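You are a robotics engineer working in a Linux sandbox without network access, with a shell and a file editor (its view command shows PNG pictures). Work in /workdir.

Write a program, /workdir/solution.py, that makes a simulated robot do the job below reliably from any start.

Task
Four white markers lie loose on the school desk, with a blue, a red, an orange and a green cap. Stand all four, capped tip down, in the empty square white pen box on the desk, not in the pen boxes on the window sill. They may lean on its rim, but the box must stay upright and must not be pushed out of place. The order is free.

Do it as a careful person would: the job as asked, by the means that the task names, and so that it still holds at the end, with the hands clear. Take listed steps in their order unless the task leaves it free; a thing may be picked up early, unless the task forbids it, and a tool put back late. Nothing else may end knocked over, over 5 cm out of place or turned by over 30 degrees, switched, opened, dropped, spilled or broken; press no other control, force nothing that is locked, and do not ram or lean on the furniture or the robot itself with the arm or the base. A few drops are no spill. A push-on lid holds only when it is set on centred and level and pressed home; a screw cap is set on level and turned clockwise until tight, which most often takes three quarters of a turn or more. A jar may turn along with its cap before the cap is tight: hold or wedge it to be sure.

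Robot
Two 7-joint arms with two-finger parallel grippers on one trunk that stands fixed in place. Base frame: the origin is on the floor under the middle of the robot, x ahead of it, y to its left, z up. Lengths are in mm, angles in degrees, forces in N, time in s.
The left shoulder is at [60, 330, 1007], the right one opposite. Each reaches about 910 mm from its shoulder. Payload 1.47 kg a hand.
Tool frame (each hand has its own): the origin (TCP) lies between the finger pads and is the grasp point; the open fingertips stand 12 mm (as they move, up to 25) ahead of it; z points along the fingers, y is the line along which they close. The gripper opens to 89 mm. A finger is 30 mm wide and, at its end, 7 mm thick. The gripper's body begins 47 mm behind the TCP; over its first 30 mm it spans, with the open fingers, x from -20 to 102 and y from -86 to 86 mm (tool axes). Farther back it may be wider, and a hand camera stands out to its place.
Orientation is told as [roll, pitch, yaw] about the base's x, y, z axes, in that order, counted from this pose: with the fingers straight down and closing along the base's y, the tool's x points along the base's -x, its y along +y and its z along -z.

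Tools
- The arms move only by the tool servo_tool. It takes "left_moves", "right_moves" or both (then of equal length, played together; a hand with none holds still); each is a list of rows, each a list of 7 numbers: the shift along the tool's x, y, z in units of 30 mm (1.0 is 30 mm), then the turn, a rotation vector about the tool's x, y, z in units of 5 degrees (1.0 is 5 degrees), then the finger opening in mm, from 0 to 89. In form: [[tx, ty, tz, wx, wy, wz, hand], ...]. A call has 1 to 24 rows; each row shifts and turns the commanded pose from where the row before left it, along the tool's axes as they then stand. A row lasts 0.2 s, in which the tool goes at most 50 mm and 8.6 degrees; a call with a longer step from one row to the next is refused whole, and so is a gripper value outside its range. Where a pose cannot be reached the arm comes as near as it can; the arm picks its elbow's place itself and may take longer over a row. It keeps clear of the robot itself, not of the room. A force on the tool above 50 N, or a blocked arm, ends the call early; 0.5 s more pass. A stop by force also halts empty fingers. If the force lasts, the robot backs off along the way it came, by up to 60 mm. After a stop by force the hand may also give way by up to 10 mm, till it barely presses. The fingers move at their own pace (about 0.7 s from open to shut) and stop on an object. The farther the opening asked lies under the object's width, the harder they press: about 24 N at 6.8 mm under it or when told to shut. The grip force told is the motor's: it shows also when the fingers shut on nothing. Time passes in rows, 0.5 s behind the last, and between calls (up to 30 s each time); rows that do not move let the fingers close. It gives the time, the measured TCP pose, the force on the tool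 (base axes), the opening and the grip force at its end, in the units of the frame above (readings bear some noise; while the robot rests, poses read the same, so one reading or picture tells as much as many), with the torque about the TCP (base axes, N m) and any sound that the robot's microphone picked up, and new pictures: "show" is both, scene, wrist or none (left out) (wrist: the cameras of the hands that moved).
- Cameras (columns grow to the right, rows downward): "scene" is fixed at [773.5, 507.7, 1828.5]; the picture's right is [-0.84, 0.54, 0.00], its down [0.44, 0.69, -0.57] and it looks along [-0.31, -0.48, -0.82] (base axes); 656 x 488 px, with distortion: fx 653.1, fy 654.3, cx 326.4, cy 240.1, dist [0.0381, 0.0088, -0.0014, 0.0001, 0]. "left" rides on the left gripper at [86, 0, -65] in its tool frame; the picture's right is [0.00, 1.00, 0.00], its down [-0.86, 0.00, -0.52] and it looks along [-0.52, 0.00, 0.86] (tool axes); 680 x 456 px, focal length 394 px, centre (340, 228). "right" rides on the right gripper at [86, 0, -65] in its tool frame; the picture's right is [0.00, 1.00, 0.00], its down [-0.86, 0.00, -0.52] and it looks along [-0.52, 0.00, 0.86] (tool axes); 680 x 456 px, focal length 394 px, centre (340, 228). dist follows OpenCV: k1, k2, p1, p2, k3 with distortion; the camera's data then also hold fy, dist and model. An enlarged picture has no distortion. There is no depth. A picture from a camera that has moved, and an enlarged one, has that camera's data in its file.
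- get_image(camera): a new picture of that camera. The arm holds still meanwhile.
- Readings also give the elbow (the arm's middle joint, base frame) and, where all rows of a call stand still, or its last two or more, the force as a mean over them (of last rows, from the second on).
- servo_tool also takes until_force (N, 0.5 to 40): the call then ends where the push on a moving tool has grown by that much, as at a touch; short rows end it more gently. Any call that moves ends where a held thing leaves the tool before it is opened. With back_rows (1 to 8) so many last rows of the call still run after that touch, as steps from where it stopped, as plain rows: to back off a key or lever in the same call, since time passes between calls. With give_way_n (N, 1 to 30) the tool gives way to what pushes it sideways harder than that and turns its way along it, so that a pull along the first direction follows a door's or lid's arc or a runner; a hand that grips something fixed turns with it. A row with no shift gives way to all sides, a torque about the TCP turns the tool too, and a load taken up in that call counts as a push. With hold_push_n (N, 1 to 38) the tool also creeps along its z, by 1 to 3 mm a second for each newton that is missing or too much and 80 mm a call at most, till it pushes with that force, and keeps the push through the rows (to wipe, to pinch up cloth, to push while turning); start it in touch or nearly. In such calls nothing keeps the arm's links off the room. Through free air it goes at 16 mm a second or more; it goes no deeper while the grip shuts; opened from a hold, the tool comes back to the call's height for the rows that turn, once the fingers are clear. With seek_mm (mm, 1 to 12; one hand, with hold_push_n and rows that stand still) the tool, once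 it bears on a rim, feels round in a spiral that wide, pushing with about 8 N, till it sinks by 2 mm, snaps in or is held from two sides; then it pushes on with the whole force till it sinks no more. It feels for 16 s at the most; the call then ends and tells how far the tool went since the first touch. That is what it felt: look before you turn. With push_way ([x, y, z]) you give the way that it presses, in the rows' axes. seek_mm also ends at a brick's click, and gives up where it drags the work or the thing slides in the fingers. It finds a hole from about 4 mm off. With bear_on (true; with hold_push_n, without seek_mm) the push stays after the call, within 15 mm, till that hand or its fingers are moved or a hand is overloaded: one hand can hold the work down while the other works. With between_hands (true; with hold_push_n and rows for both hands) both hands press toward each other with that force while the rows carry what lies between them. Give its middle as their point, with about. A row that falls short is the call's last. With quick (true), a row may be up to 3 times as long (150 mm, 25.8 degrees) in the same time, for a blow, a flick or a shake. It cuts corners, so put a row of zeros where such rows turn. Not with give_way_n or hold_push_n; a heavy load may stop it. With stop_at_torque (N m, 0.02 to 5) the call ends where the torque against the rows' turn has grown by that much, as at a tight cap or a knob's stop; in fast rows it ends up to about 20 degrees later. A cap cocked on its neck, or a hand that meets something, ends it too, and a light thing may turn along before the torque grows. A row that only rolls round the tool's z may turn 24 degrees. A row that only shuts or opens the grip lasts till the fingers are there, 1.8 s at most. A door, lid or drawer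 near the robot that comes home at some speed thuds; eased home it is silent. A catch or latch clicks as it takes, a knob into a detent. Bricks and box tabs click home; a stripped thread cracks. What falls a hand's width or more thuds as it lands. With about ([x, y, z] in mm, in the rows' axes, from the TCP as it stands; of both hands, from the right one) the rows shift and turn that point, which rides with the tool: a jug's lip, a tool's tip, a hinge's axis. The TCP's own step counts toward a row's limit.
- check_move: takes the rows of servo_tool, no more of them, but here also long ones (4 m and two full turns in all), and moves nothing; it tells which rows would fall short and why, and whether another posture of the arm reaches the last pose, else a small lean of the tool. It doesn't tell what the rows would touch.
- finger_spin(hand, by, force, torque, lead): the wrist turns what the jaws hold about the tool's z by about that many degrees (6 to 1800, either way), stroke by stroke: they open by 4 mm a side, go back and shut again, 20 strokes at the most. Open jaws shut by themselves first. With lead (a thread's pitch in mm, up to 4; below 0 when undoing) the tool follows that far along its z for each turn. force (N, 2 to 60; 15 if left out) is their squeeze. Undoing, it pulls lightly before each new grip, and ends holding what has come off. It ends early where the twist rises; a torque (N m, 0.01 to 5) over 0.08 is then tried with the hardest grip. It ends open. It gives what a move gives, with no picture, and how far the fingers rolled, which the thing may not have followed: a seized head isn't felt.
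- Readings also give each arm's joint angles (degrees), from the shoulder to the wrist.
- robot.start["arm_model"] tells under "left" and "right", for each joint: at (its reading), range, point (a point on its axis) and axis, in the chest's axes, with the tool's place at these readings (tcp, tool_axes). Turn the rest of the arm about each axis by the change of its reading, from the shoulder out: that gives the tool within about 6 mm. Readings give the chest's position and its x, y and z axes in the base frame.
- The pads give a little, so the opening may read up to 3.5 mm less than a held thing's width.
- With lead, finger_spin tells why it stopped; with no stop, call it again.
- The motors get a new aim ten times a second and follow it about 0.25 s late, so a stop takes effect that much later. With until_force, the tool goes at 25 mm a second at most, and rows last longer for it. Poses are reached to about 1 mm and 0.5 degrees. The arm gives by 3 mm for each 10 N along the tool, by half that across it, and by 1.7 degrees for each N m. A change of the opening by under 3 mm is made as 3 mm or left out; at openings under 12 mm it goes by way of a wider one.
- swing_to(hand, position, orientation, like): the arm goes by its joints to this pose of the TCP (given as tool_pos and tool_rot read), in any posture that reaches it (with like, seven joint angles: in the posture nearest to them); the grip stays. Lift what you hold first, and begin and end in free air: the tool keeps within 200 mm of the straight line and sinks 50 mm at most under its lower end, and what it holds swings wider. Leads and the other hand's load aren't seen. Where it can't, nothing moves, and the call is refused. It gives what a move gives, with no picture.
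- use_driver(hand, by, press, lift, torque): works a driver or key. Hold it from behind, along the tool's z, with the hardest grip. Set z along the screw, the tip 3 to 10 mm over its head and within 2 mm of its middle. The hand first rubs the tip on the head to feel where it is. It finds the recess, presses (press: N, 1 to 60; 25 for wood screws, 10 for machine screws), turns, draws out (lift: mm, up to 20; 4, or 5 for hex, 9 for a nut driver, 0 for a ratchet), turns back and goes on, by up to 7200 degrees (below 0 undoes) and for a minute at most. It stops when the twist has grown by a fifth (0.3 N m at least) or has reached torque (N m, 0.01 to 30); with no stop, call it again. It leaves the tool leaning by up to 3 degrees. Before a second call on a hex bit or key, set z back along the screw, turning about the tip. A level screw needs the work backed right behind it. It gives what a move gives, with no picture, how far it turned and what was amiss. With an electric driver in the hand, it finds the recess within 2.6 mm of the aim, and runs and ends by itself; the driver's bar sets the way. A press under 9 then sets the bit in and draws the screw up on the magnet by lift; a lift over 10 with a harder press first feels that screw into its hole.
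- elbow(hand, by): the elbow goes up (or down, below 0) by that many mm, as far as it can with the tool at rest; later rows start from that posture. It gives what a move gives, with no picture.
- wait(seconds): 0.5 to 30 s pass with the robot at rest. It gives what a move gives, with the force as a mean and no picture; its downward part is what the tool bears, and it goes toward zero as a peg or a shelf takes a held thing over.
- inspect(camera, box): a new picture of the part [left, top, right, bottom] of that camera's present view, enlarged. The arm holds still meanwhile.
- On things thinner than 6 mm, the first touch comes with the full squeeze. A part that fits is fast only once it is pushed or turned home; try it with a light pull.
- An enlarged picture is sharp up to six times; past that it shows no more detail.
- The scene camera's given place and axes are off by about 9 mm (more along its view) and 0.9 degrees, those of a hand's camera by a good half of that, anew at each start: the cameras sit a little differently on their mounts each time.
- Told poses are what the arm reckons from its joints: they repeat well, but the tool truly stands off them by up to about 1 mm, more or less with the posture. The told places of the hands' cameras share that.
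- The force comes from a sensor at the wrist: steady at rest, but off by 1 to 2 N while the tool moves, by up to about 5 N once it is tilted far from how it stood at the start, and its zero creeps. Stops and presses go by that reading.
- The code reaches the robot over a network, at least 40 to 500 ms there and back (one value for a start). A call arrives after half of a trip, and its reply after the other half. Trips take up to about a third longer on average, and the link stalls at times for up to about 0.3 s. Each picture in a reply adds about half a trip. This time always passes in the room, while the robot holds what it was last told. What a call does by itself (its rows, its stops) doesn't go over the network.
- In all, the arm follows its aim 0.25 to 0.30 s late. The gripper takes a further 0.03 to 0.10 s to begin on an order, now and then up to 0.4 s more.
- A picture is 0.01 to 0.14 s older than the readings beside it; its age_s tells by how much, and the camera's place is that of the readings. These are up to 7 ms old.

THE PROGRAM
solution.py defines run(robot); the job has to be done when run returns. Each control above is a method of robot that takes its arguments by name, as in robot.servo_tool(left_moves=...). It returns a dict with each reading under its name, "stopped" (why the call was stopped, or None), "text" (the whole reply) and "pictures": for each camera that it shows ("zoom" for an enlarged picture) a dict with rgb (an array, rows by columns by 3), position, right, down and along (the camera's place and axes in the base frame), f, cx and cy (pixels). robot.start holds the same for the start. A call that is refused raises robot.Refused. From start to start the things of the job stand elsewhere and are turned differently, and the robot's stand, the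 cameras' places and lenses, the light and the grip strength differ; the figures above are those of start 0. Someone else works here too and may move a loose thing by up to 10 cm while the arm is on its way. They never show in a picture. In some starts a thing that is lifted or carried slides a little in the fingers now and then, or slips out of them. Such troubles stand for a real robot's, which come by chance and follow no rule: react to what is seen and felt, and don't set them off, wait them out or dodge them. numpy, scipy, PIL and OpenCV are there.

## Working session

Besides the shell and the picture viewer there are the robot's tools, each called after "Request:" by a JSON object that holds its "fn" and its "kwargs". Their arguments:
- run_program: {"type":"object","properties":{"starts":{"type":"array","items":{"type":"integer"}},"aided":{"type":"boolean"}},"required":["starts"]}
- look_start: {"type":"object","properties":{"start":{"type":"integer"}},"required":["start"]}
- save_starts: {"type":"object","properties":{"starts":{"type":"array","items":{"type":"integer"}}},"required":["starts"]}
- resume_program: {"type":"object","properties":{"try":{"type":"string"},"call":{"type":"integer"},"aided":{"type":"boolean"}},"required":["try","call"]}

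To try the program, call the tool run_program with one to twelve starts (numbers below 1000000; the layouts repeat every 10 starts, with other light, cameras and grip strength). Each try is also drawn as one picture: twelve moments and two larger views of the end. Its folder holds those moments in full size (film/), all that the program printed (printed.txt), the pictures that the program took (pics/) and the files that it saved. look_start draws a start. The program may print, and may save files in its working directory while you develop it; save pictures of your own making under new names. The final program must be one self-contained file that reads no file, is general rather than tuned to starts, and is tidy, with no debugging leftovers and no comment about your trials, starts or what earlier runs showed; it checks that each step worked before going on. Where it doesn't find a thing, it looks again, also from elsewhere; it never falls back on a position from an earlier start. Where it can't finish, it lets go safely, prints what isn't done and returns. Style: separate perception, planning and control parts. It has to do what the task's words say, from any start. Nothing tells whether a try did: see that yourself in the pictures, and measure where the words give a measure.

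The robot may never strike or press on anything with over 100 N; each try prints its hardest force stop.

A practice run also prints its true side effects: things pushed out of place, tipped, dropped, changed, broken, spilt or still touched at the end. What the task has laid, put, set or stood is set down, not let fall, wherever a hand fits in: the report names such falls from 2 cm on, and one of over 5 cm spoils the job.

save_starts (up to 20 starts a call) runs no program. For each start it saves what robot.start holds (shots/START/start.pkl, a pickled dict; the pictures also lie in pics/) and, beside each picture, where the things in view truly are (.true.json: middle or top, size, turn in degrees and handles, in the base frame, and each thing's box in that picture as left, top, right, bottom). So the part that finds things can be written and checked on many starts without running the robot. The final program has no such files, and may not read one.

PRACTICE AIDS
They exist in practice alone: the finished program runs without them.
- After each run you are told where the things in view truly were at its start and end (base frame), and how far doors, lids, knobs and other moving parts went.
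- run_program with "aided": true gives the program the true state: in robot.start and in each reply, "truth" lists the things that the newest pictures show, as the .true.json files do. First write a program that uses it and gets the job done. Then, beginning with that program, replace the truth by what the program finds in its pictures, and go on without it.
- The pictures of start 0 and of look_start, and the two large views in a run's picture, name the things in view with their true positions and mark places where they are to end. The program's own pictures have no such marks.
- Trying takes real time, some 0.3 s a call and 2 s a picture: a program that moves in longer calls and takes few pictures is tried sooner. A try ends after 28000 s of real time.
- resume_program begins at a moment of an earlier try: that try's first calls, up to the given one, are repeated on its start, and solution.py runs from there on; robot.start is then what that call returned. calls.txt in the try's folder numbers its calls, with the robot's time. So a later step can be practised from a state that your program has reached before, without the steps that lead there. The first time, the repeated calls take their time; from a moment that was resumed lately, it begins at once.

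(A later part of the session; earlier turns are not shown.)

```bash
cd /workdir; cat src/c_plan.py
```

```text
# ======================================================================================
# Planning
# ======================================================================================

GRIP = 9.0                 # from the marker's tail to the middle of the pads
FINGER_GAP = 2.5           # left between the fingertips and the desk
PICK_OPENING, FREE_OPENING, WIDE_OPENING = 36.0, 26.0, 89.0
NEAR = 25.0                # over the grasp, where the fingertips are still clear of the marker
CARRY_HEIGHT = 155.0       # of the tip: over the box and the markers in it
LIFTS = (17, 0), (37, 3), (CARRY_HEIGHT - MARKER_RADIUS, 8)  # of the tip while turning, and its cost
ENOUGH, AMPLE = 5.0, 14.0  # an arm's reserve along a path, see ArmModel.follow

# Places in the box as [tip x, y, tail x, y], for a box that turns a side or a corner to the robot.
# All lean away from the robot and the far ones come first, which leaves room for the fingers.
SIDE_ON_SLOTS = np.array([[5, 15, 28, 25], [5, -15, 28, -25], [-19, -13, 4, -26], [-19, 13, 4, 26],
                          [2, 0, 28, 0], [-20, 0, 4, 0]], float)
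CORNER_ON_SLOTS = np.array([[11, -11, 27, -27], [3, 21, 29, 24], [-21, -3, -24, -29], [-3, 3, 16, -16],
                            [-16, 16, 2, -2]], float)


def fill(path, step, angle_step):
    """The path with poses put in between, so that no step is longer than these."""
    return [path[0]] + [pose for a, b in zip(path, path[1:]) for pose in a.way_to(b, step, angle_step)]


class Obstacles:
    """The desk, and the things on it as balls [x, y, z, radius]."""

    def __init__(self, balls, desk):
        self.balls, self.desk = balls, desk

    def clearance(self, path, opening, held=()):
        """How near the hand and the markers supposed in it come to anything along a path."""
        blocks = hand_blocks(opening)
        body = block_corners(blocks[FINGER_BLOCKS:]).reshape(-1, 3)
        least = 50.0
        for pose in fill(path, 12, 8):
            least = min(least, pose.to_base(body)[:, 2].min() - self.desk - 5)
            points = pose.to_local(self.balls[:, :3])
            outside = np.maximum(np.maximum(blocks[:, :1] - points, points - blocks[:, 1:]), 0)
            gaps = [np.sqrt((outside ** 2).sum(-1).min(0))]
            for marker in held:
                along = np.clip((points - marker.tip) @ marker.axis, 4, MARKER_LENGTH - 4)
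                gaps.append(np.linalg.norm(points - marker.at(along), axis=1) - MARKER_RADIUS)
            least = min(least, (np.array(gaps) - self.balls[:, 3]).min())
        return least


def obstacles_in(scene, but):
    """The box, the bumps and all markers but one."""
    box = scene.box.pose
    markers = [marker for colour, marker in scene.loose.items() if colour != but]
    markers += [marker.to_base(box) for marker in scene.standing]
    wall = grid([BOX_HALF - 1], np.linspace(1 - BOX_HALF, BOX_HALF - 1, 8), np.linspace(9, BOX_HEIGHT - 1, 10))
    balls = [np.c_[box.to_base(wall @ turn(UP, yaw)), np.ones(len(wall))] for yaw in (0, 90, 180, 270)]
    stations = np.linspace(6, MARKER_LENGTH - 6, 16)
    balls += [np.c_[marker.at(stations), np.full(len(stations), MARKER_RADIUS)] for marker in markers]
    return Obstacles(np.vstack(balls + [np.r_[bump, 3.0] for bump in scene.bumps]), scene.desk)


class ArmModel:
    """One arm's kinematics, for many postures (rows of joint angles) at once."""

    def __init__(self, hand, model, chest):
        self.side, self.chest = SIDE[hand], chest
        self.at = np.array(model["at"])
        self.low, self.high = np.array(model["range"]).T
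        self.points, self.axes = chest.to_base(np.array(model["point"])), unit(model["axis"]) @ chest.axes.T
        self.tool = Pose(chest.to_base(np.array(model["tcp"])), chest.axes @ np.array(model["tool_axes"]).T)
        self.seeds = grid(np.arange(-165, 166, 30), [-35, 35], np.arange(-160, 161, 40), [110], [0], [90], [-90, 90])

    def ready(self, axes):
        """A pose high up and near the body, where the arm is free to change its posture."""
        return Pose(self.chest.to_base(np.array([400.0, 240.0 * self.side, 60.0])), axes)

    def forward(self, postures):
        """The tool's places and axes, and the joints' points and axes."""
        turns, shifts = np.tile(np.eye(3), (len(postures), 1, 1)), np.zeros((len(postures), 3))
        points, axes = [], []
        for point, axis, angles in zip(self.points, self.axes, (postures - self.at).T):
            points.append(turns @ point + shifts)
            axes.append(turns @ axis)
            turns = turns @ Rotation.from_rotvec(np.outer(angles, axis), degrees=True).as_matrix()
            shifts = points[-1] - turns @ point
        return turns @ self.tool.place + shifts, turns @ self.tool.axes, np.stack(points, 1), np.stack(axes, 1)

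    def solve(self, postures, pose, rounds):
        """Take the tool toward a pose with the least joint motion. Gives postures, misses, joint points."""
        for left in range(rounds, -1, -1):
            places, turns, points, axes = self.forward(postures)
            errors = np.c_[(pose.place - places) / 300,
                           Rotation.from_matrix(pose.axes @ turns.transpose(0, 2, 1)).as_rotvec()]
            if not left:
                return postures, 300 * np.linalg.norm(errors, axis=1), points
            effect = np.concatenate([np.cross(axes, places[:, None] - points) / 300, axes], -1)
            weights = np.linalg.solve(effect.transpose(0, 2, 1) @ effect + 1e-3 * np.eye(6), errors[..., None])
            change = np.degrees(effect @ weights)[..., 0]
            change *= np.minimum(1, 20 / (np.abs(change).max(1, keepdims=True) + 1e-9))
            postures = np.clip(postures + change, self.low, self.high)

    def postures(self, pose):
        """Various postures that reach a pose with the elbow up."""
        postures, misses, points = self.solve(self.seeds, pose, 20)
        postures = postures[(misses < 1) & (self.chest.to_local(points[:, 3])[:, 2] > 100)]
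        return postures[np.unique(postures // 10, axis=0, return_index=True)[1]]

    def follow(self, postures, path):
        """The postures at a path's end, and each one's least reserve on the way.

        The reserve, roughly in degrees, runs out at a joint's limit, out of reach, where the
        joints would have to race, and where the elbow or wrist comes low or crosses the body.
        """
        reserves = np.full(len(postures), 30.0)
        for pose in fill(path, 40, 10)[1:]:
            if not (reserves > 0).any():
                break
            before = postures
            postures, misses, points = self.solve(postures, pose, 3)
            elbow, wrist = self.chest.to_local(points[:, 3]), points[:, 5]
            reserves = np.min([reserves, np.minimum(postures - self.low, self.high - postures).min(1),
                               30 - 15 * misses, 40 - np.abs(postures - before).max(1),
                               elbow[:, 2] / 4, (elbow[:, 1] * self.side - 150) / 4,
                               (wrist[:, 2] - pose.place[2] + 50) / 2], axis=0)
        return postures, reserves

    def best_start(self, path):
        """The best posture at the ready pose from which to follow a path, and its reserve."""
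        ready = self.ready(path[0].axes)
        postures = self.postures(ready)
        reserves = self.follow(postures, [ready, *path])[1]
        return (postures[reserves.argmax()], reserves.max()) if len(postures) else (None, 0.0)


# ---- Poses to look from ----

def camera_pose(eye, target, down):
    """The tool pose that puts the hand's camera at `eye`, looking at `target`."""
    along = unit(target - eye)
    right = unit(np.cross(down, along))
    axes = np.column_stack([right, np.cross(along, right), along]) @ CAMERA_AXES.T
    return Pose(eye - axes @ CAMERA_PLACE, axes)


def survey_poses(model, wider):
    """Views of the space ahead of the robot; the wider ones take in its sides and far end."""
    side, middle = model.side, model.chest.to_base(np.array([620.0, 0.0, -290.0]))
    if wider:
        return [camera_pose(middle + [-200, 270 * side, 400], middle + [-40, 270 * side, 0], heading(0)),
                camera_pose(middle + [-120, 120 * side, 400], middle + [200, 100 * side, 0], heading(0))]
    return [camera_pose(middle + [-170, 110 * side, 400], middle, heading(0)),
            camera_pose(middle + [-70, 30 * side, 380], middle, heading(65 * side))]


def overhead_poses(model, box):
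    """Two views down into the box."""
    return [camera_pose(box.foot + heading(bearing * model.side) * distance + UP * 320, box.foot + [70, 0, 80],
                        heading(80 * model.side)) for bearing, distance in ((120, 120), (180, 35))]


def watching_pose(model, box, other_path=()):
    """A pose from which a hand sees the box from its own side, clear of the other hand's path."""
    def clearance(pose):
        corners = pose.to_base(block_corners(hand_blocks(WIDE_OPENING)).reshape(-1, 3))
        balls = np.c_[corners, np.zeros(len(corners))]
        return Obstacles(balls, box.foot[2] - 100).clearance(other_path, PICK_OPENING) if other_path else 50.0

    poses = [camera_pose(box.foot + heading(bearing * model.side) * distance + UP * height, box.foot + UP * 120,
                         heading(down * model.side))
             for distance, height in ((265, 290), (340, 320)) for bearing in (120, 105, 135) for down in (20, 50)]
    for pose in sorted(poses, key=lambda pose: -min(clearance(pose), 45.0)):
        if model.best_start([pose])[1] > ENOUGH:
            return pose
    return None


# ---- Grasping, carrying and inserting ----

def tool_for(held, marker, toward):
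    """The tool pose that puts the held marker onto `marker`, the fingers pointing about `toward`."""
    def frame(axis, ahead):
        ahead = unit(ahead - axis * (ahead @ axis))
        return np.column_stack([ahead, np.cross(axis, ahead), axis])

    axes = frame(marker.axis, toward) @ frame(held.axis, np.cross([0, 1, 0], held.axis)).T
    return Pose(marker.tip - axes @ held.tip, axes)


def grasp_of(marker, desk, grip, pitch, aside=0.0):
    """How a marker sits in a hand that comes from above, pitched so, and stays just short of the desk."""
    room = marker.at(MARKER_LENGTH - grip)[2] - desk - FINGER_GAP - 15 * abs(np.sin(np.radians(pitch)))
    reach = min(room / np.cos(np.radians(pitch)), 10.0)
    depth = fingertip_ahead(2 * MARKER_RADIUS) - reach
    tips, axes = in_hand(np.array([[grip, aside, depth, marker.rise + pitch]]))
    return Marker(tips[0], axes[0])


def descent(held, marker):
    """Poses from which the whole marker is seen, just over it, and around it."""
    grasp = tool_for(held, marker, -UP if marker.rise < 89 else heading(0))
    hover = marker.at(95.0) - grasp.axes @ (CAMERA_PLACE + 270 * CAMERA_AXES[:, 2])
    hover[2] = max(hover[2], grasp.place[2] + 130)
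    return [Pose(hover, grasp.axes), grasp.shifted(UP * NEAR), grasp]


@dataclass
class Carry:
    """A way to a goal pose: up, then tilting and spinning with the tip at one height, then on.

    The marker's point at `pivot` goes straight. The spans tell during which parts of the way the
    marker tilts and spins.
    """
    goal: Pose
    height: float
    pivot: float
    spans: tuple
    long_way: bool

    def way(self, held, start):
        change = self.goal.axes @ start.axes.T
        tilt = turn_between(change.T @ UP, UP)
        spin = yaw_of((change @ tilt.T)[:, 0])
        spin -= np.copysign(360, spin) * self.long_way
        tilt, point = Rotation.from_matrix(tilt).as_rotvec(), held.at(self.pivot)
        way = []
        for t in np.linspace(0, 1, int(np.hypot(spin, np.degrees(np.linalg.norm(tilt))) / 5) + 2):
            axes = (turn(UP, spin * ramp(t, *self.spans[1]))
                    @ Rotation.from_rotvec(tilt * ramp(t, *self.spans[0])).as_matrix() @ start.axes)
            place = (1 - t) * start.to_base(point) + t * self.goal.to_base(point) - axes @ point
            way.append(Pose(np.r_[place[:2], self.height - (axes @ held.tip)[2]], axes))
        return way + [self.goal]


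TOGETHER, TILT_FIRST, SPIN_FIRST = ((0, 1), (0, 1)), ((0, 0.7), (0.3, 1)), ((0.3, 1), (0, 0.7))


@dataclass
class Insertion:
    """Tool poses that stand a held marker in the box, and the marker as it will stand there."""
    over: Pose
    entered: Pose
    leaning: Pose
    seated: Pose
    marker: Marker

    @property
    def path(self):
        return [self.over, self.entered, self.leaning, self.seated]


def insertion(box, held, slot, bearing):
    """The marker enters upright near the middle, and leans toward its slot on the way down."""
    tips, axes = standing(slot[None])
    marker = Marker(tips[0], axes[0])

    def tool(tip, axis):
        return tool_for(held, Marker(np.array(tip), axis).to_base(box.pose), heading(bearing))

    return Insertion(tool([*0.6 * slot[:2], CARRY_HEIGHT], UP), tool([*0.6 * slot[:2], 72], UP),
                     tool(marker.tip + 16 * UP, marker.axis), tool(marker.tip, marker.axis), marker)


def retreat(pose):
    """Back off a released marker along the fingers, then up."""
    back = -pose.axes[:, 2]
    return [pose.shifted(30 * back + 8 * UP), pose.shifted(60 * back + 110 * UP)]


def choose_slot(scene, hand, held, colour, refused=()):
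    """The first slot that has room, else the roomiest, and the hand's bearings for it, best first."""
    slots, ahead = SIDE_ON_SLOTS, scene.box.yaw
    if abs(ahead) > 22.5:
        slots, ahead = CORNER_ON_SLOTS * np.tile([1, np.sign(ahead)], 2), ahead - np.copysign(45, ahead)
    bearings = sorted(SIDE[hand] * np.array([20, 10, -3, -16, -30]), key=lambda bearing: abs(bearing - ahead / 2))
    obstacles, best = obstacles_in(scene, colour), None
    for slot in (slot for slot in slots if tuple(slot) not in refused):
        ways = [insertion(scene.box, held, slot, bearing) for bearing in bearings]
        room = np.array([obstacles.clearance([*way.path[:3], way.seated.shifted(7 * UP)], FREE_OPENING, [held])
                         for way in ways]).clip(max=0.5)
        if best is None or room.max() > best[0]:
            best = room.max(), slot, [bearing for bearing, r in zip(bearings, room) if r == room.max()]
        if best[0] == 0.5:
            break
    return best[1:]


@dataclass
class Approach:
    """A hand's way down to a marker: the postures before and after it, each with its reserve."""
    hand: str
    held: Marker
    descent: list
    starts: np.ndarray
    ends: np.ndarray
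    reserves: np.ndarray


@dataclass
class Plan:
    """How to take a marker to the box, or else to a spot on the desk where it is easier to take."""
    colour: str
    hand: str
    held: Marker
    posture: np.ndarray
    descent: list
    carry: Carry
    onward: list
    merit: float
    spot: Marker

    @property
    def path(self):
        return self.descent + self.carry.way(self.held, self.descent[-1]) + self.onward


def approaches(scene, models, colour, grasps):
    """The ways down to a marker that are clear and in reach, for grasps as grasp_of takes them."""
    marker, obstacles = scene.loose[colour], obstacles_in(scene, colour)
    hands = sorted(HANDS, key=lambda hand: -SIDE[hand] * (marker.middle - scene.box.foot)[1])
    for grasp in grasps:
        held = grasp_of(marker, scene.desk, *grasp)
        down = descent(held, marker)
        for hand in hands if obstacles.clearance(down, PICK_OPENING) > 3 else ():
            ready = models[hand].ready(down[0].axes)
            starts = models[hand].postures(ready)
            ends, reserves = models[hand].follow(starts, [ready, *down])
            good = reserves > ENOUGH
            if good.any():
                yield Approach(hand, held, down, starts[good], ends[good], reserves[good])


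def plan_with(models, colour, approach, carry, onward, cost, spot=None):
    """The plan that goes on from an approach like this, if the arm can follow it."""
    grasp = approach.descent[-1]
    path = [grasp, *carry.way(approach.held, grasp), *onward]
    reserves = np.minimum(approach.reserves, models[approach.hand].follow(approach.ends, path)[1])
    if reserves.max() > ENOUGH:
        yield Plan(colour, approach.hand, approach.held, approach.starts[reserves.argmax()], approach.descent,
                   carry, onward, reserves.max() - cost, spot)


def is_clear(carry, obstacles, approach, droop):
    """Whether a carry touches nothing, even if a marker held by its tail should droop by that much."""
    held, sag = approach.held, turn([0, 1, 0], -droop)
    pads = held.at(MARKER_LENGTH - GRIP)
    drooped = Marker(pads + sag @ (held.tip - pads), sag @ held.axis)
    way = carry.way(held, approach.descent[-1])
    return (obstacles.clearance(way[:3], 2 * MARKER_RADIUS, [held]) > 1
            and obstacles.clearance(way[min(2, len(way) - 1):], 2 * MARKER_RADIUS, [held, drooped]) > 4)


def plans_to_box(scene, models, colour):
    """Plans that tip the marker upright over the spot where it lay, low ones first."""
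    marker, obstacles = scene.loose[colour], obstacles_in(scene, colour)
    pitches = (0, 0, -8) if marker.rise < 45 else (-30, 0, -55)
    grasps = zip((GRIP, GRIP + 4, GRIP + 4), pitches)
    options = [(approach, *choose_slot(scene, approach.hand, approach.held, colour))
               for approach in itertools.islice(approaches(scene, models, colour, grasps), 2)]
    for (lift, cost), long_way, spans in itertools.product(LIFTS, (False, True), (TILT_FIRST, TOGETHER, SPIN_FIRST)):
        for approach, slot, bearings in options:
            for bearing in bearings[:3]:
                if long_way and abs(wrap(bearing - yaw_of(marker.axis))) < 100:
                    continue
                carries = []
                for along, pivot in ((110, 0), (110, 110), (85, 0), (85, 85), (60, 0), (60, 60), (35, 35)):
                    upright = Marker(np.r_[marker.at(along)[:2], scene.desk + CARRY_HEIGHT], UP)
                    goal = tool_for(approach.held, upright, heading(bearing))
                    carries.append(Carry(goal, marker.tip[2] + lift, pivot, spans, long_way))
                carry = next((carry for carry in carries if is_clear(carry, obstacles, approach, 35)), None)
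                if carry:
                    into = insertion(scene.box, approach.held, slot, bearing)
                    yield from plan_with(models, colour, approach, carry, into.path + retreat(into.seated), cost)


def plans_to_desk(scene, models, colour):
    """Plans that take the marker wherever the hand fits, and lay it where there is a plan to the box."""
    marker, obstacles = scene.loose[colour], obstacles_in(scene, colour)
    grasps = [(grip, pitch, aside) for aside in (0, 8, -8) for pitch in (0, -15, 15, -30, 30)
              for grip in (60, 80, 40, 100, 20, 115, GRIP)]
    options = list(itertools.islice(approaches(scene, models, colour, grasps), 4))
    for spot in sorted(scene.spots, key=marker.apart):
        afterwards = replace(scene, loose={**scene.loose, colour: spot})
        if not options or spot.apart(marker) < 20 or not any(plans_to_box(afterwards, models, colour)):
            continue
        for (lift, cost), long_way, approach in itertools.product(LIFTS, (False, True), options):
            place = tool_for(approach.held, spot, -UP)
            carry = Carry(place.shifted(20 * UP), marker.tip[2] + lift, MARKER_LENGTH / 2, TOGETHER, long_way)
            if (long_way <= (abs(wrap(yaw_of(spot.axis) - yaw_of(marker.axis))) > 100)
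                    and obstacles.clearance([carry.goal, place], PICK_OPENING, [approach.held]) > 3
                    and is_clear(carry, obstacles, approach, 0)):
                yield from plan_with(models, colour, approach, carry, [place], cost, spot)


def by_merit(plans):
    """Plans of ample merit as they come; the others once enough have gathered, the best first."""
    waiting = []
    for plan in plans:
        waiting = sorted([*waiting, plan], key=lambda plan: plan.merit)
        if plan.merit > AMPLE or len(waiting) >= 8:
            yield waiting.pop()
    yield from reversed(waiting)
```

```bash
cd /workdir; cat src/d_ctrl.py
```

```text
# ======================================================================================
# Control
# ======================================================================================

TOUCH = 3.5    # N
ATTEMPTS = 16  # at fetching a marker, for all four together


class Trouble(Exception):
    """A step did not work."""


class Arms:
    """The robot's two hands: their moves along paths of poses, their fingers and their cameras."""

    def __init__(self, robot):
        self.robot, self.readings = robot, robot.start
        chest = Pose(np.array(robot.start["chest position"]), np.array(robot.start["chest axes"]).T)
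        self.models = {hand: ArmModel(hand, robot.start["arm_model"][hand], chest) for hand in HANDS}
        self.cameras = {hand: Camera() for hand in HANDS}
        self.openings = dict.fromkeys(HANDS, WIDE_OPENING)

    def pose(self, hand):
        turned = Rotation.from_euler("xyz", self.readings[f"{hand}_tool_rot"], degrees=True)
        return Pose(np.array(self.readings[f"{hand}_tool_pos"]), turned.as_matrix() @ TOOL_DOWN)

    def gap(self, hand):
        return self.readings[f"{hand}_finger_gap"]

    def holds(self, hand):
        return self.openings[hand] == 0 and self.gap(hand) > MARKER_RADIUS

    def view(self, hand, reply=None):
        picture = (reply or self.robot.get_image(camera=hand))["pictures"][hand]
        blocks = [self.pose(h).to_base(block_corners(hand_blocks(self.gap(h)))) for h in HANDS]
        return View(picture, self.cameras[hand], np.concatenate(blocks))

    def reserve(self, hand, path):
        """The arm's reserve along a path from where it is now."""
        posture = np.array([self.readings[f"{hand}_joint angles"]])
        return self.models[hand].follow(posture, [self.pose(hand), *path])[1][0]

    def reaches(self, hand, path):
        """Whether the robot itself finds a path in reach."""
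        picks = np.unique(np.r_[np.linspace(0, len(path) - 1, 24).round().astype(int)])
        rows = self._rows(hand, [self.pose(hand), *[path[i] for i in picks]])
        return "fall short" not in self.robot.check_move(**{f"{hand}_moves": rows})["text"]

    def _rows(self, hand, path):
        return [[*(a.to_local(b.place) / 30).tolist(),
                 *(Rotation.from_matrix(a.axes.T @ b.axes).as_rotvec(degrees=True) / 5).tolist(),
                 self.openings[hand]] for a, b in zip(path, path[1:])]

    def _servo(self, hand, path, **guard):
        """Run a path of short steps. Gives the reason if it was stopped."""
        rows = self._rows(hand, path)
        for first in range(0, len(rows), 24):
            self.readings = self.robot.servo_tool(**{f"{hand}_moves": rows[first:first + 24]}, **guard)
            if self.openings[hand] == 0 and not self.holds(hand):
                raise Trouble("the marker is no longer between the fingers")
            if self.readings["stopped"]:
                return self.readings["stopped"]
        return None

    def move(self, hand, path, step=40.0, exactly=True):
        stopped = self._servo(hand, fill([self.pose(hand), *path], step, 8))
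        distance, angle = self.pose(hand).apart(path[-1])
        if exactly and (distance > 8 or angle > 4):
            raise Trouble(f"the {hand} hand did not get where it should: {stopped or 'out of reach'}")

    def feel(self, hand, goal, step):
        """Go toward a pose until the hand meets something. Tells whether it did.

        A stop far from the goal may be the sensor's noise, so it counts when it comes again.
        """
        for _ in range(6):
            before = self.pose(hand)
            if not self._servo(hand, fill([before, goal], step, 2), until_force=TOUCH):
                return False
            if self.pose(hand).apart(before)[0] < 3 or self.pose(hand).apart(goal)[0] < 16 and step < 4:
                break
        return True

    def set_fingers(self, hand, opening):
        self.openings[hand] = opening
        self._servo(hand, [self.pose(hand)] * 3)

    def park(self, hand):
        """Lift the empty hand clear of the desk and draw it back toward the body."""
        here, model = self.pose(hand), self.models[hand]
        ready = model.ready(turn_between(here.axes[:, 2], -UP) @ here.axes)
        if here.apart(ready)[0] > 10:
            self.openings[hand] = max(self.openings[hand], FREE_OPENING)
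            raised = here.shifted(UP * max(0.0, ready.place[2] - 140 - here.place[2]))
            self.move(hand, [raised, ready], exactly=False)

    def get_ready(self, hand, path, posture=None):
        """Take a posture at the ready pose from which to follow a path. Tells whether it worked."""
        self.park(hand)
        self.openings[hand] = WIDE_OPENING
        ready = self.models[hand].ready(path[0].axes)
        if self.reserve(hand, [ready, *path]) > AMPLE and self.reaches(hand, [ready, *path]):
            self.move(hand, [ready])
            return True
        if posture is None:
            posture, reserve = self.models[hand].best_start(path)
            if reserve <= 0:
                return False
        angles = Rotation.from_matrix(ready.axes @ TOOL_DOWN).as_euler("xyz", degrees=True)
        try:
            self.readings = self.robot.swing_to(hand=hand, position=ready.place.tolist(),
                                                orientation=angles.tolist(), like=posture.tolist())
        except self.robot.Refused:
            return False
        return self.reaches(hand, path)

    def views_from(self, hand, poses):
        """Pictures from these poses, if the hand, which has to be high up already, gets to them."""
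        views = []
        self.park(OTHER[hand])
        self.openings[hand] = WIDE_OPENING
        if self.reserve(hand, poses) > 0 and self.reaches(hand, poses) or self.get_ready(hand, poses):
            for pose in poses:
                self.move(hand, [pose], exactly=False)
                views.append(self.view(hand))
        return views


class Job:
    """The steps of the job, each checked before the next."""

    def __init__(self, robot):
        self.arms = Arms(robot)
        self.scene, self.plan = None, None
        self.to_do = list(COLOURS)
        self.doubted = None  # the marker that a close-up last failed to show

    # ---- Looking ----

    def survey(self, wider):
        return [view for hand in HANDS
                for view in self.arms.views_from(hand, survey_poses(self.arms.models[hand], wider))]

    def watch(self, hand, other_path=()):
        """Bring a hand to where it sees the box from the side."""
        pose = watching_pose(self.arms.models[hand], self.scene.box, other_path)
        if pose is None or not self.arms.get_ready(hand, [pose]):
            raise Trouble(f"the {hand} hand cannot reach a view of the box")
        self.arms.move(hand, [pose])

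    def look_round(self):
        """Find the desk's height, the markers and the box, and learn the cameras on the way."""
        arms = self.arms
        views = [arms.view(hand, arms.robot.start) for hand in HANDS]
        for wider in (False, True):
            views += self.survey(wider)
            self.scene = read_scene(arms.cameras.values(), views)
            if self.scene:
                for hand in reversed(HANDS):
                    self.watch(hand)
                views += [arms.view(hand) for hand in HANDS]
                self.scene = read_scene(arms.cameras.values(), views) or self.scene
                if len(self.scene.loose) == len(COLOURS):
                    return
        if self.scene is None:
            raise Trouble("the markers and the pen box were not found")

    def locate_box(self, views):
        """Bring the box's place up to date. Tells whether the views show it."""
        old = self.scene.box
        box = find_box(views, old.foot, 130) if views else None
        if box:
            self.scene.box = Box(box.foot, old.yaw + wrap(box.yaw - old.yaw, 90))
        return box is not None

    def confirm_standing(self, colours, first_hand):
        """Count the markers in the box: these colours are done if it holds that many more than before."""
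        scene, arms, views = self.scene, self.arms, []
        expected = len(COLOURS) - len(self.to_do) + len(colours)
        for hand in (first_hand, OTHER[first_hand]):
            views += arms.views_from(hand, overhead_poses(arms.models[hand], scene.box))
            found = find_standing_markers(views, scene.box) if self.locate_box(views) else []
            if len(found) >= expected:
                scene.standing = found[:expected]
                self.to_do = [colour for colour in self.to_do if colour not in colours]
                return True
        return False

    def look_again(self):
        """After trouble: where are the box and the markers that are still to do?"""
        scene, arms, views = self.scene, self.arms, []
        for wider in (False, True):
            views += self.survey(wider)
            if wider:
                views += arms.views_from(HANDS[0], overhead_poses(arms.models[HANDS[0]], scene.box))
            box_seen = self.locate_box(views)
            around = [view.without(scene.box) for view in views]
            found = {colour: find_stray_marker(around, colour, scene.desk) for colour in self.to_do}
            scene.loose = {colour: marker for colour, marker in found.items() if marker}
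            missing = [colour for colour in self.to_do if colour not in scene.loose]
            if box_seen and not missing:
                return
        if not box_seen:
            raise Trouble("the pen box is no longer to be found")
        self.confirm_standing(missing, HANDS[0])

    # ---- Handling a marker ----

    def prepare(self):
        """Choose the next marker and a plan for it, and get both hands ready."""
        scene, arms = self.scene, self.arms
        colours = sorted(scene.loose, key=lambda colour: (
            scene.loose[colour].rise < 45, np.linalg.norm(scene.loose[colour].middle - scene.box.foot)))
        for plans, colour in itertools.product((plans_to_box, plans_to_desk), colours):
            for plan in itertools.islice(by_merit(plans(scene, arms.models, colour)), 4):
                for hand in HANDS:
                    arms.park(hand)
                if arms.get_ready(plan.hand, plan.path, plan.posture):
                    self.watch(OTHER[plan.hand], plan.path)
                    return plan
        raise Trouble("no marker is seen where it can be taken")

    def close_up(self, plan, expected, tolerance):
        """The marker as the hand's own camera shows it, or None if it is not where expected."""
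        view = self.arms.view(plan.hand).without(self.scene.box)
        marker, match = fit_marker([view], plan.colour, expected)
        DEBUG('close_up', round(match, 2), round(marker.apart(expected), 1))
        return marker if match > MARKER_SEEN and marker.apart(expected) < tolerance else None

    def grasp(self, plan):
        """Go down to the marker, making sure on the way that nothing has moved, and take hold."""
        scene, arms, hand, colour = self.scene, self.arms, plan.hand, plan.colour
        arms.openings[hand] = PICK_OPENING
        arms.move(hand, plan.descent[:1])
        box = scene.box
        if not self.locate_box([arms.view(OTHER[hand])]) or np.linalg.norm(scene.box.foot - box.foot) > 8:
            raise Trouble("the pen box does not stand where it was seen")
        marker = self.close_up(plan, scene.loose[colour], 8)
        if marker is None:
            raise Trouble(f"the {colour} marker is not where it was seen")
        confirmed = self.doubted is not None and self.doubted.apart(marker) < 4
        self.doubted = marker

        _, near, grasp = descent(plan.held, marker)
        arms.move(hand, [near], step=25)
        if not confirmed and self.close_up(plan, marker, 6) is None:
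            raise Trouble(f"the {colour} marker is no longer under the hand")
        if arms.feel(hand, grasp.shifted(4 * UP), 6) or arms.feel(hand, grasp.shifted(-10 * UP), 2.5):
            met = arms.pose(hand)
            if met.place[2] > grasp.place[2] + 3:
                scene.bumps += list(met.to_base(grid([0], [-22, 22], [fingertip_ahead(PICK_OPENING)])))
                raise Trouble(f"the fingers met something beside the {colour} marker")
            grasp = met.shifted((FINGER_GAP + 0.5) * UP)
        arms.move(hand, [grasp])
        try:
            arms.set_fingers(hand, 0.0)
            if abs(arms.gap(hand) - 2 * MARKER_RADIUS) > 4:
                raise Trouble(f"the fingers did not close on the {colour} marker alone")
            if not (confirmed or plan.spot or self.close_up(plan, plan.held.to_base(arms.pose(hand)), 9)):
                raise Trouble(f"the fingers did not close on the {colour} marker's tail")
        except Trouble:
            arms.set_fingers(hand, PICK_OPENING)
            raise
        self.doubted = None

    def aim(self, plan, refused):
        """Look at the held marker and the box, and correct until it hangs upright over a slot."""
        scene, arms, hand = self.scene, self.arms, plan.hand
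        for _ in range(5):
            views = [arms.view(OTHER[hand]), arms.view(hand)]
            held, match = fit_held_marker(views, plan.colour, arms.pose(hand), GRIP)
            DEBUG('held', round(match, 2), held.tip.round(1), held.axis.round(2))
            if match < HELD_SEEN or not self.locate_box(views[:1]):
                raise Trouble(f"the {plan.colour} marker is not seen in the hand over the box")
            slot, bearings = choose_slot(scene, hand, held, plan.colour, refused)
            DEBUG('slot', slot, bearings, [(m.tip[:2].round().tolist(), m.at(129.)[:2].round().tolist()) for m in scene.standing])
            present = yaw_of(arms.pose(hand).axes[:, 1]) - 90
            ways = (insertion(scene.box, held, slot, bearing)
                    for bearing in sorted(bearings, key=lambda bearing: abs(bearing - present)))
            into = next((way for way in ways if arms.reserve(hand, way.path) > 0), None)
            if into is None:
                raise Trouble("the box is out of reach as the marker is held")
            if held.to_base(arms.pose(hand)).apart(held.to_base(into.over)) < 12:
                return slot, into
            arms.move(hand, [into.over], step=20)
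        raise Trouble(f"the {plan.colour} marker does not come to rest over the box")

    def insert(self, plan):
        """Lower the marker until it stands on the box's floor, let go and draw back."""
        arms, hand, refused = self.arms, plan.hand, []
        for _ in range(3):
            slot, into = self.aim(plan, refused)
            arms.move(hand, [into.over])
            touched = (arms.feel(hand, into.entered, 8) or arms.feel(hand, into.leaning, 8)
                       or arms.feel(hand, into.seated.shifted(-12 * UP), 2.5))
            DEBUG('seat', touched, round(arms.pose(hand).place[2] - into.seated.place[2], 1))
            if touched and arms.pose(hand).place[2] < into.seated.place[2] + 12:
                arms.set_fingers(hand, FREE_OPENING)
                self.scene.standing.append(into.marker)
                arms.move(hand, retreat(arms.pose(hand)), step=20)
                return
            here = arms.pose(hand)
            arms.move(hand, [here.shifted(UP * (into.over.place[2] - here.place[2])), into.over], step=15)
            refused.append(tuple(slot))
        raise Trouble(f"the {plan.colour} marker did not go down to the box's floor")

    def set_down(self, hand, pose):
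        """Lower the held marker onto the desk at about this pose, and let go."""
        self.arms.feel(hand, pose.shifted(-10 * UP), 2.5)
        self.arms.set_fingers(hand, PICK_OPENING)

    def put_back(self, plan):
        """Carry the held marker back the way it came and set it down where it was."""
        arms, hand, grasp = self.arms, plan.hand, plan.descent[-1]
        way = plan.carry.way(plan.held, grasp)
        nearest = min(range(len(way)), key=lambda i: arms.pose(hand).apart(way[i])[0])
        arms.move(hand, way[nearest::-1], step=25, exactly=False)
        self.set_down(hand, grasp)

    def next_marker(self):
        """Take one marker to the box, or to a spot from where it can be taken there."""
        scene, arms = self.scene, self.arms
        plan = self.plan = self.prepare()
        DEBUG('PLAN', plan.colour, plan.hand, scene.loose[plan.colour], plan.held, plan.spot, plan.carry.height, plan.merit)
        self.grasp(plan)
        way = plan.carry.way(plan.held, arms.pose(plan.hand))
        if plan.spot:
            arms.move(plan.hand, way, step=30)
            self.set_down(plan.hand, plan.onward[-1])
            scene.loose[plan.colour] = plan.spot
            return
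        arms.move(plan.hand, way + plan.onward[:1], step=30)
        self.insert(plan)
        del scene.loose[plan.colour]
        if not self.confirm_standing([plan.colour], OTHER[plan.hand]):
            raise Trouble(f"the {plan.colour} marker is not seen standing in the box")

    def let_go(self):
        """Set down what is held and draw both hands back."""
        if self.plan and self.arms.holds(self.plan.hand):
            try:
                self.put_back(self.plan)
            except Trouble as trouble:
                print(f"While putting a marker back: {trouble}.")
        for hand in HANDS:
            self.arms.park(hand)

    def run(self):
        self.look_round()
        for _ in range(ATTEMPTS):
            try:
                self.next_marker()
            except Trouble as trouble:
                print(f"Looking again: {trouble}.")
                self.let_go()
                self.look_again()
                if not self.scene.loose:
                    return
            if not self.to_do:
                return


def run(robot):
    job = Job(robot)
    try:
        job.run()
    except (Trouble, robot.Refused) as trouble:
        print(f"Giving up: {trouble}.")
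    job.let_go()
    if job.to_do:
        print(f"Not done: these markers are not seen standing in the pen box: {', '.join(job.to_do)}.")
    else:
        print("All four markers stand cap down in the pen box.")
```

```bash
cd /workdir; cat dev/wrap.py; cat dev/L.py; cat dev/tt.py; ls runs; ls runs/009_start23
```

```text
# ---- dev wrapper ----
import pickle, builtins, time, traceback
_T = open('trace.txt', 'w'); _LOG = []; _R = {}
def DEBUG(*a): builtins.print(*a, file=_T, flush=True)
def print(*a): DEBUG('PRINT', *a); builtins.print(f"[{_R['last'].get('time_s')}]", *a)
class _Robot:
    def __init__(s, r): s._r = r; s.start = r.start; s.Refused = r.Refused; _R['last'] = r.start; s.n = 0; _LOG.append(('start', {}, r.start, r.start, []))
    def __getattr__(s, name):
        def call(**k):
            st = [f.name for f in traceback.extract_stack()[:-1]]; st = st[len(st) - st[::-1].index('run'):]
            try: r = getattr(s._r, name)(**k)
            except s.Refused as e: DEBUG('REFUSED', name, e); raise
            s.n += 1
            if 'time_s' in r: _R['last'] = r
            _LOG.append((name, k, r, _R['last'], st))
            h = k.get('hand') or k.get('camera') or ('left' if 'left_moves' in k else 'right')
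            t = f"{s.n} {'/'.join(x for x in st if not x.startswith(('_', '<')))} {name[:5]} {h}"
            if name == 'check_move': t += ' ' + r['text'][:200]
            elif h + '_tool_pos' in r:
                t += f" t{r['time_s']} p{r[h+'_tool_pos']} r{r[h+'_tool_rot']} q{[round(a) for a in r[h+'_joint angles']]} g{r[h+'_finger_gap']} F{r[h+'_ft_force']} {(r['stopped'] or '')[:70]}"
            DEBUG(t); return r
        return call
_run = run
def run(robot):
    try: _run(_Robot(robot))
    finally: pickle.dump(_LOG, open('log.pkl', 'wb'))
import sys,pickle,time; sys.path.insert(0,'/workdir/dev')
from P import *
import P
def tool(last,h): return Pose(np.array(last[h+'_tool_pos']),Rotation.from_euler('xyz',last[h+'_tool_rot'],degrees=True).as_matrix()@TOOL_DOWN)
class Run:
    def __init__(s,run):
        s.L=pickle.load(open(f'/workdir/runs/{run}/log.pkl','rb')); s.cams={h:Camera() for h in HANDS}; s.D=[]
        for i,(name,k,r,last,st) in enumerate(s.L):
            if name in('start','get_image','inspect'):
                for h in (HANDS if name=='start' else [k['camera']]):
                    if h=='scene': continue
                    pic=r['pictures']['zoom' if name=='inspect' else h]
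                    s.D.append(dict(i=i,cam=h,st='/'.join(st),last=last,truth=r.get('truth'),v=View(pic,s.cams[h],np.concatenate([tool(last,x).to_base(block_corners(hand_blocks(last[x+'_finger_gap']))) for x in HANDS]))))
        V=[d['v'] for d in s.D if d['i']==0 or d['st'].startswith('look_round')]
        s.scene=read_scene(s.cams.values(),V)
    def at(s,i): return [d for d in s.D if d['i']==i][0]
def tmarkers(d): return [t for t in d['truth'] if t['name']=='marker']
def tbox(d):
    b=[t for t in d['truth'] if t['name']=='white pen box']
    return b[0] if b else None
def draw(im,v,m,col=(0,255,0),k=1,o=(0,0)):
    eye=v.pose.place; side=unit(np.cross(m.axis,eye-m.tip))
    for a,b,r in((0,43,8.1),(43,129,7.6)):
        pts=np.array([m.at(a)+side*r,m.at(b)+side*r,m.at(b)-side*r,m.at(a)-side*r])
        cv2.polylines(im,[(((v.project(pts)+.5-o)*k-.5)*16).astype(np.int32)],True,col,1,cv2.LINE_AA,4)
def bgr(v): return v.rgb[:,:,::-1].copy()
def sheet(ims,cols,name='/workdir/dev/m.png',w=None):
    if w: ims=[cv2.resize(i,(w,int(w*i.shape[0]/i.shape[1])),interpolation=cv2.INTER_AREA) for i in ims]
    ims=list(ims)
    while len(ims)%cols: ims.append(0*ims[0])
    cv2.imwrite(name,np.vstack([np.hstack(ims[i:i+cols]) for i in range(0,len(ims),cols)]))
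import sys,pickle,numpy as np
# truth changes over a run
for run in sys.argv[1:]:
    L=pickle.load(open(f'/workdir/runs/{run}/log.pkl','rb')); known=[]; print(run)
    for i,(name,k,r,last,st) in enumerate(L):
        for t in r.get('truth') or []:
            if t['name'] in('marker','white pen box') and name in('start','get_image'):
                c=np.array(t['centre'])
                if not any(np.linalg.norm(c-o)<4 for o in known):
                    known.append(c); print('  ',i,'/'.join(st),last['time_s'],t['name'],t['centre'],t.get('yaw'),t.get('tilt'),t.get('size'),t.get('foot_top_z'))
002_start0
003_start0
004_start1
004_start13
004_start2
004_start3
004_start4
004_start5
004_start6
004_start7
004_start8
004_start9
007_start0
007_start4
008_start0
008_start1
008_start14
008_start2
008_start3
008_start5
008_start6
008_start7
008_start8
008_start9
009_start14
009_start20
009_start21
009_start22
009_start23
009_start24
009_start25
009_start26
009_start27
009_start28
009_start29
009_start8
calls.txt
film
film.png
log.pkl
pics
printed.txt
solution.py
trace.txt
```

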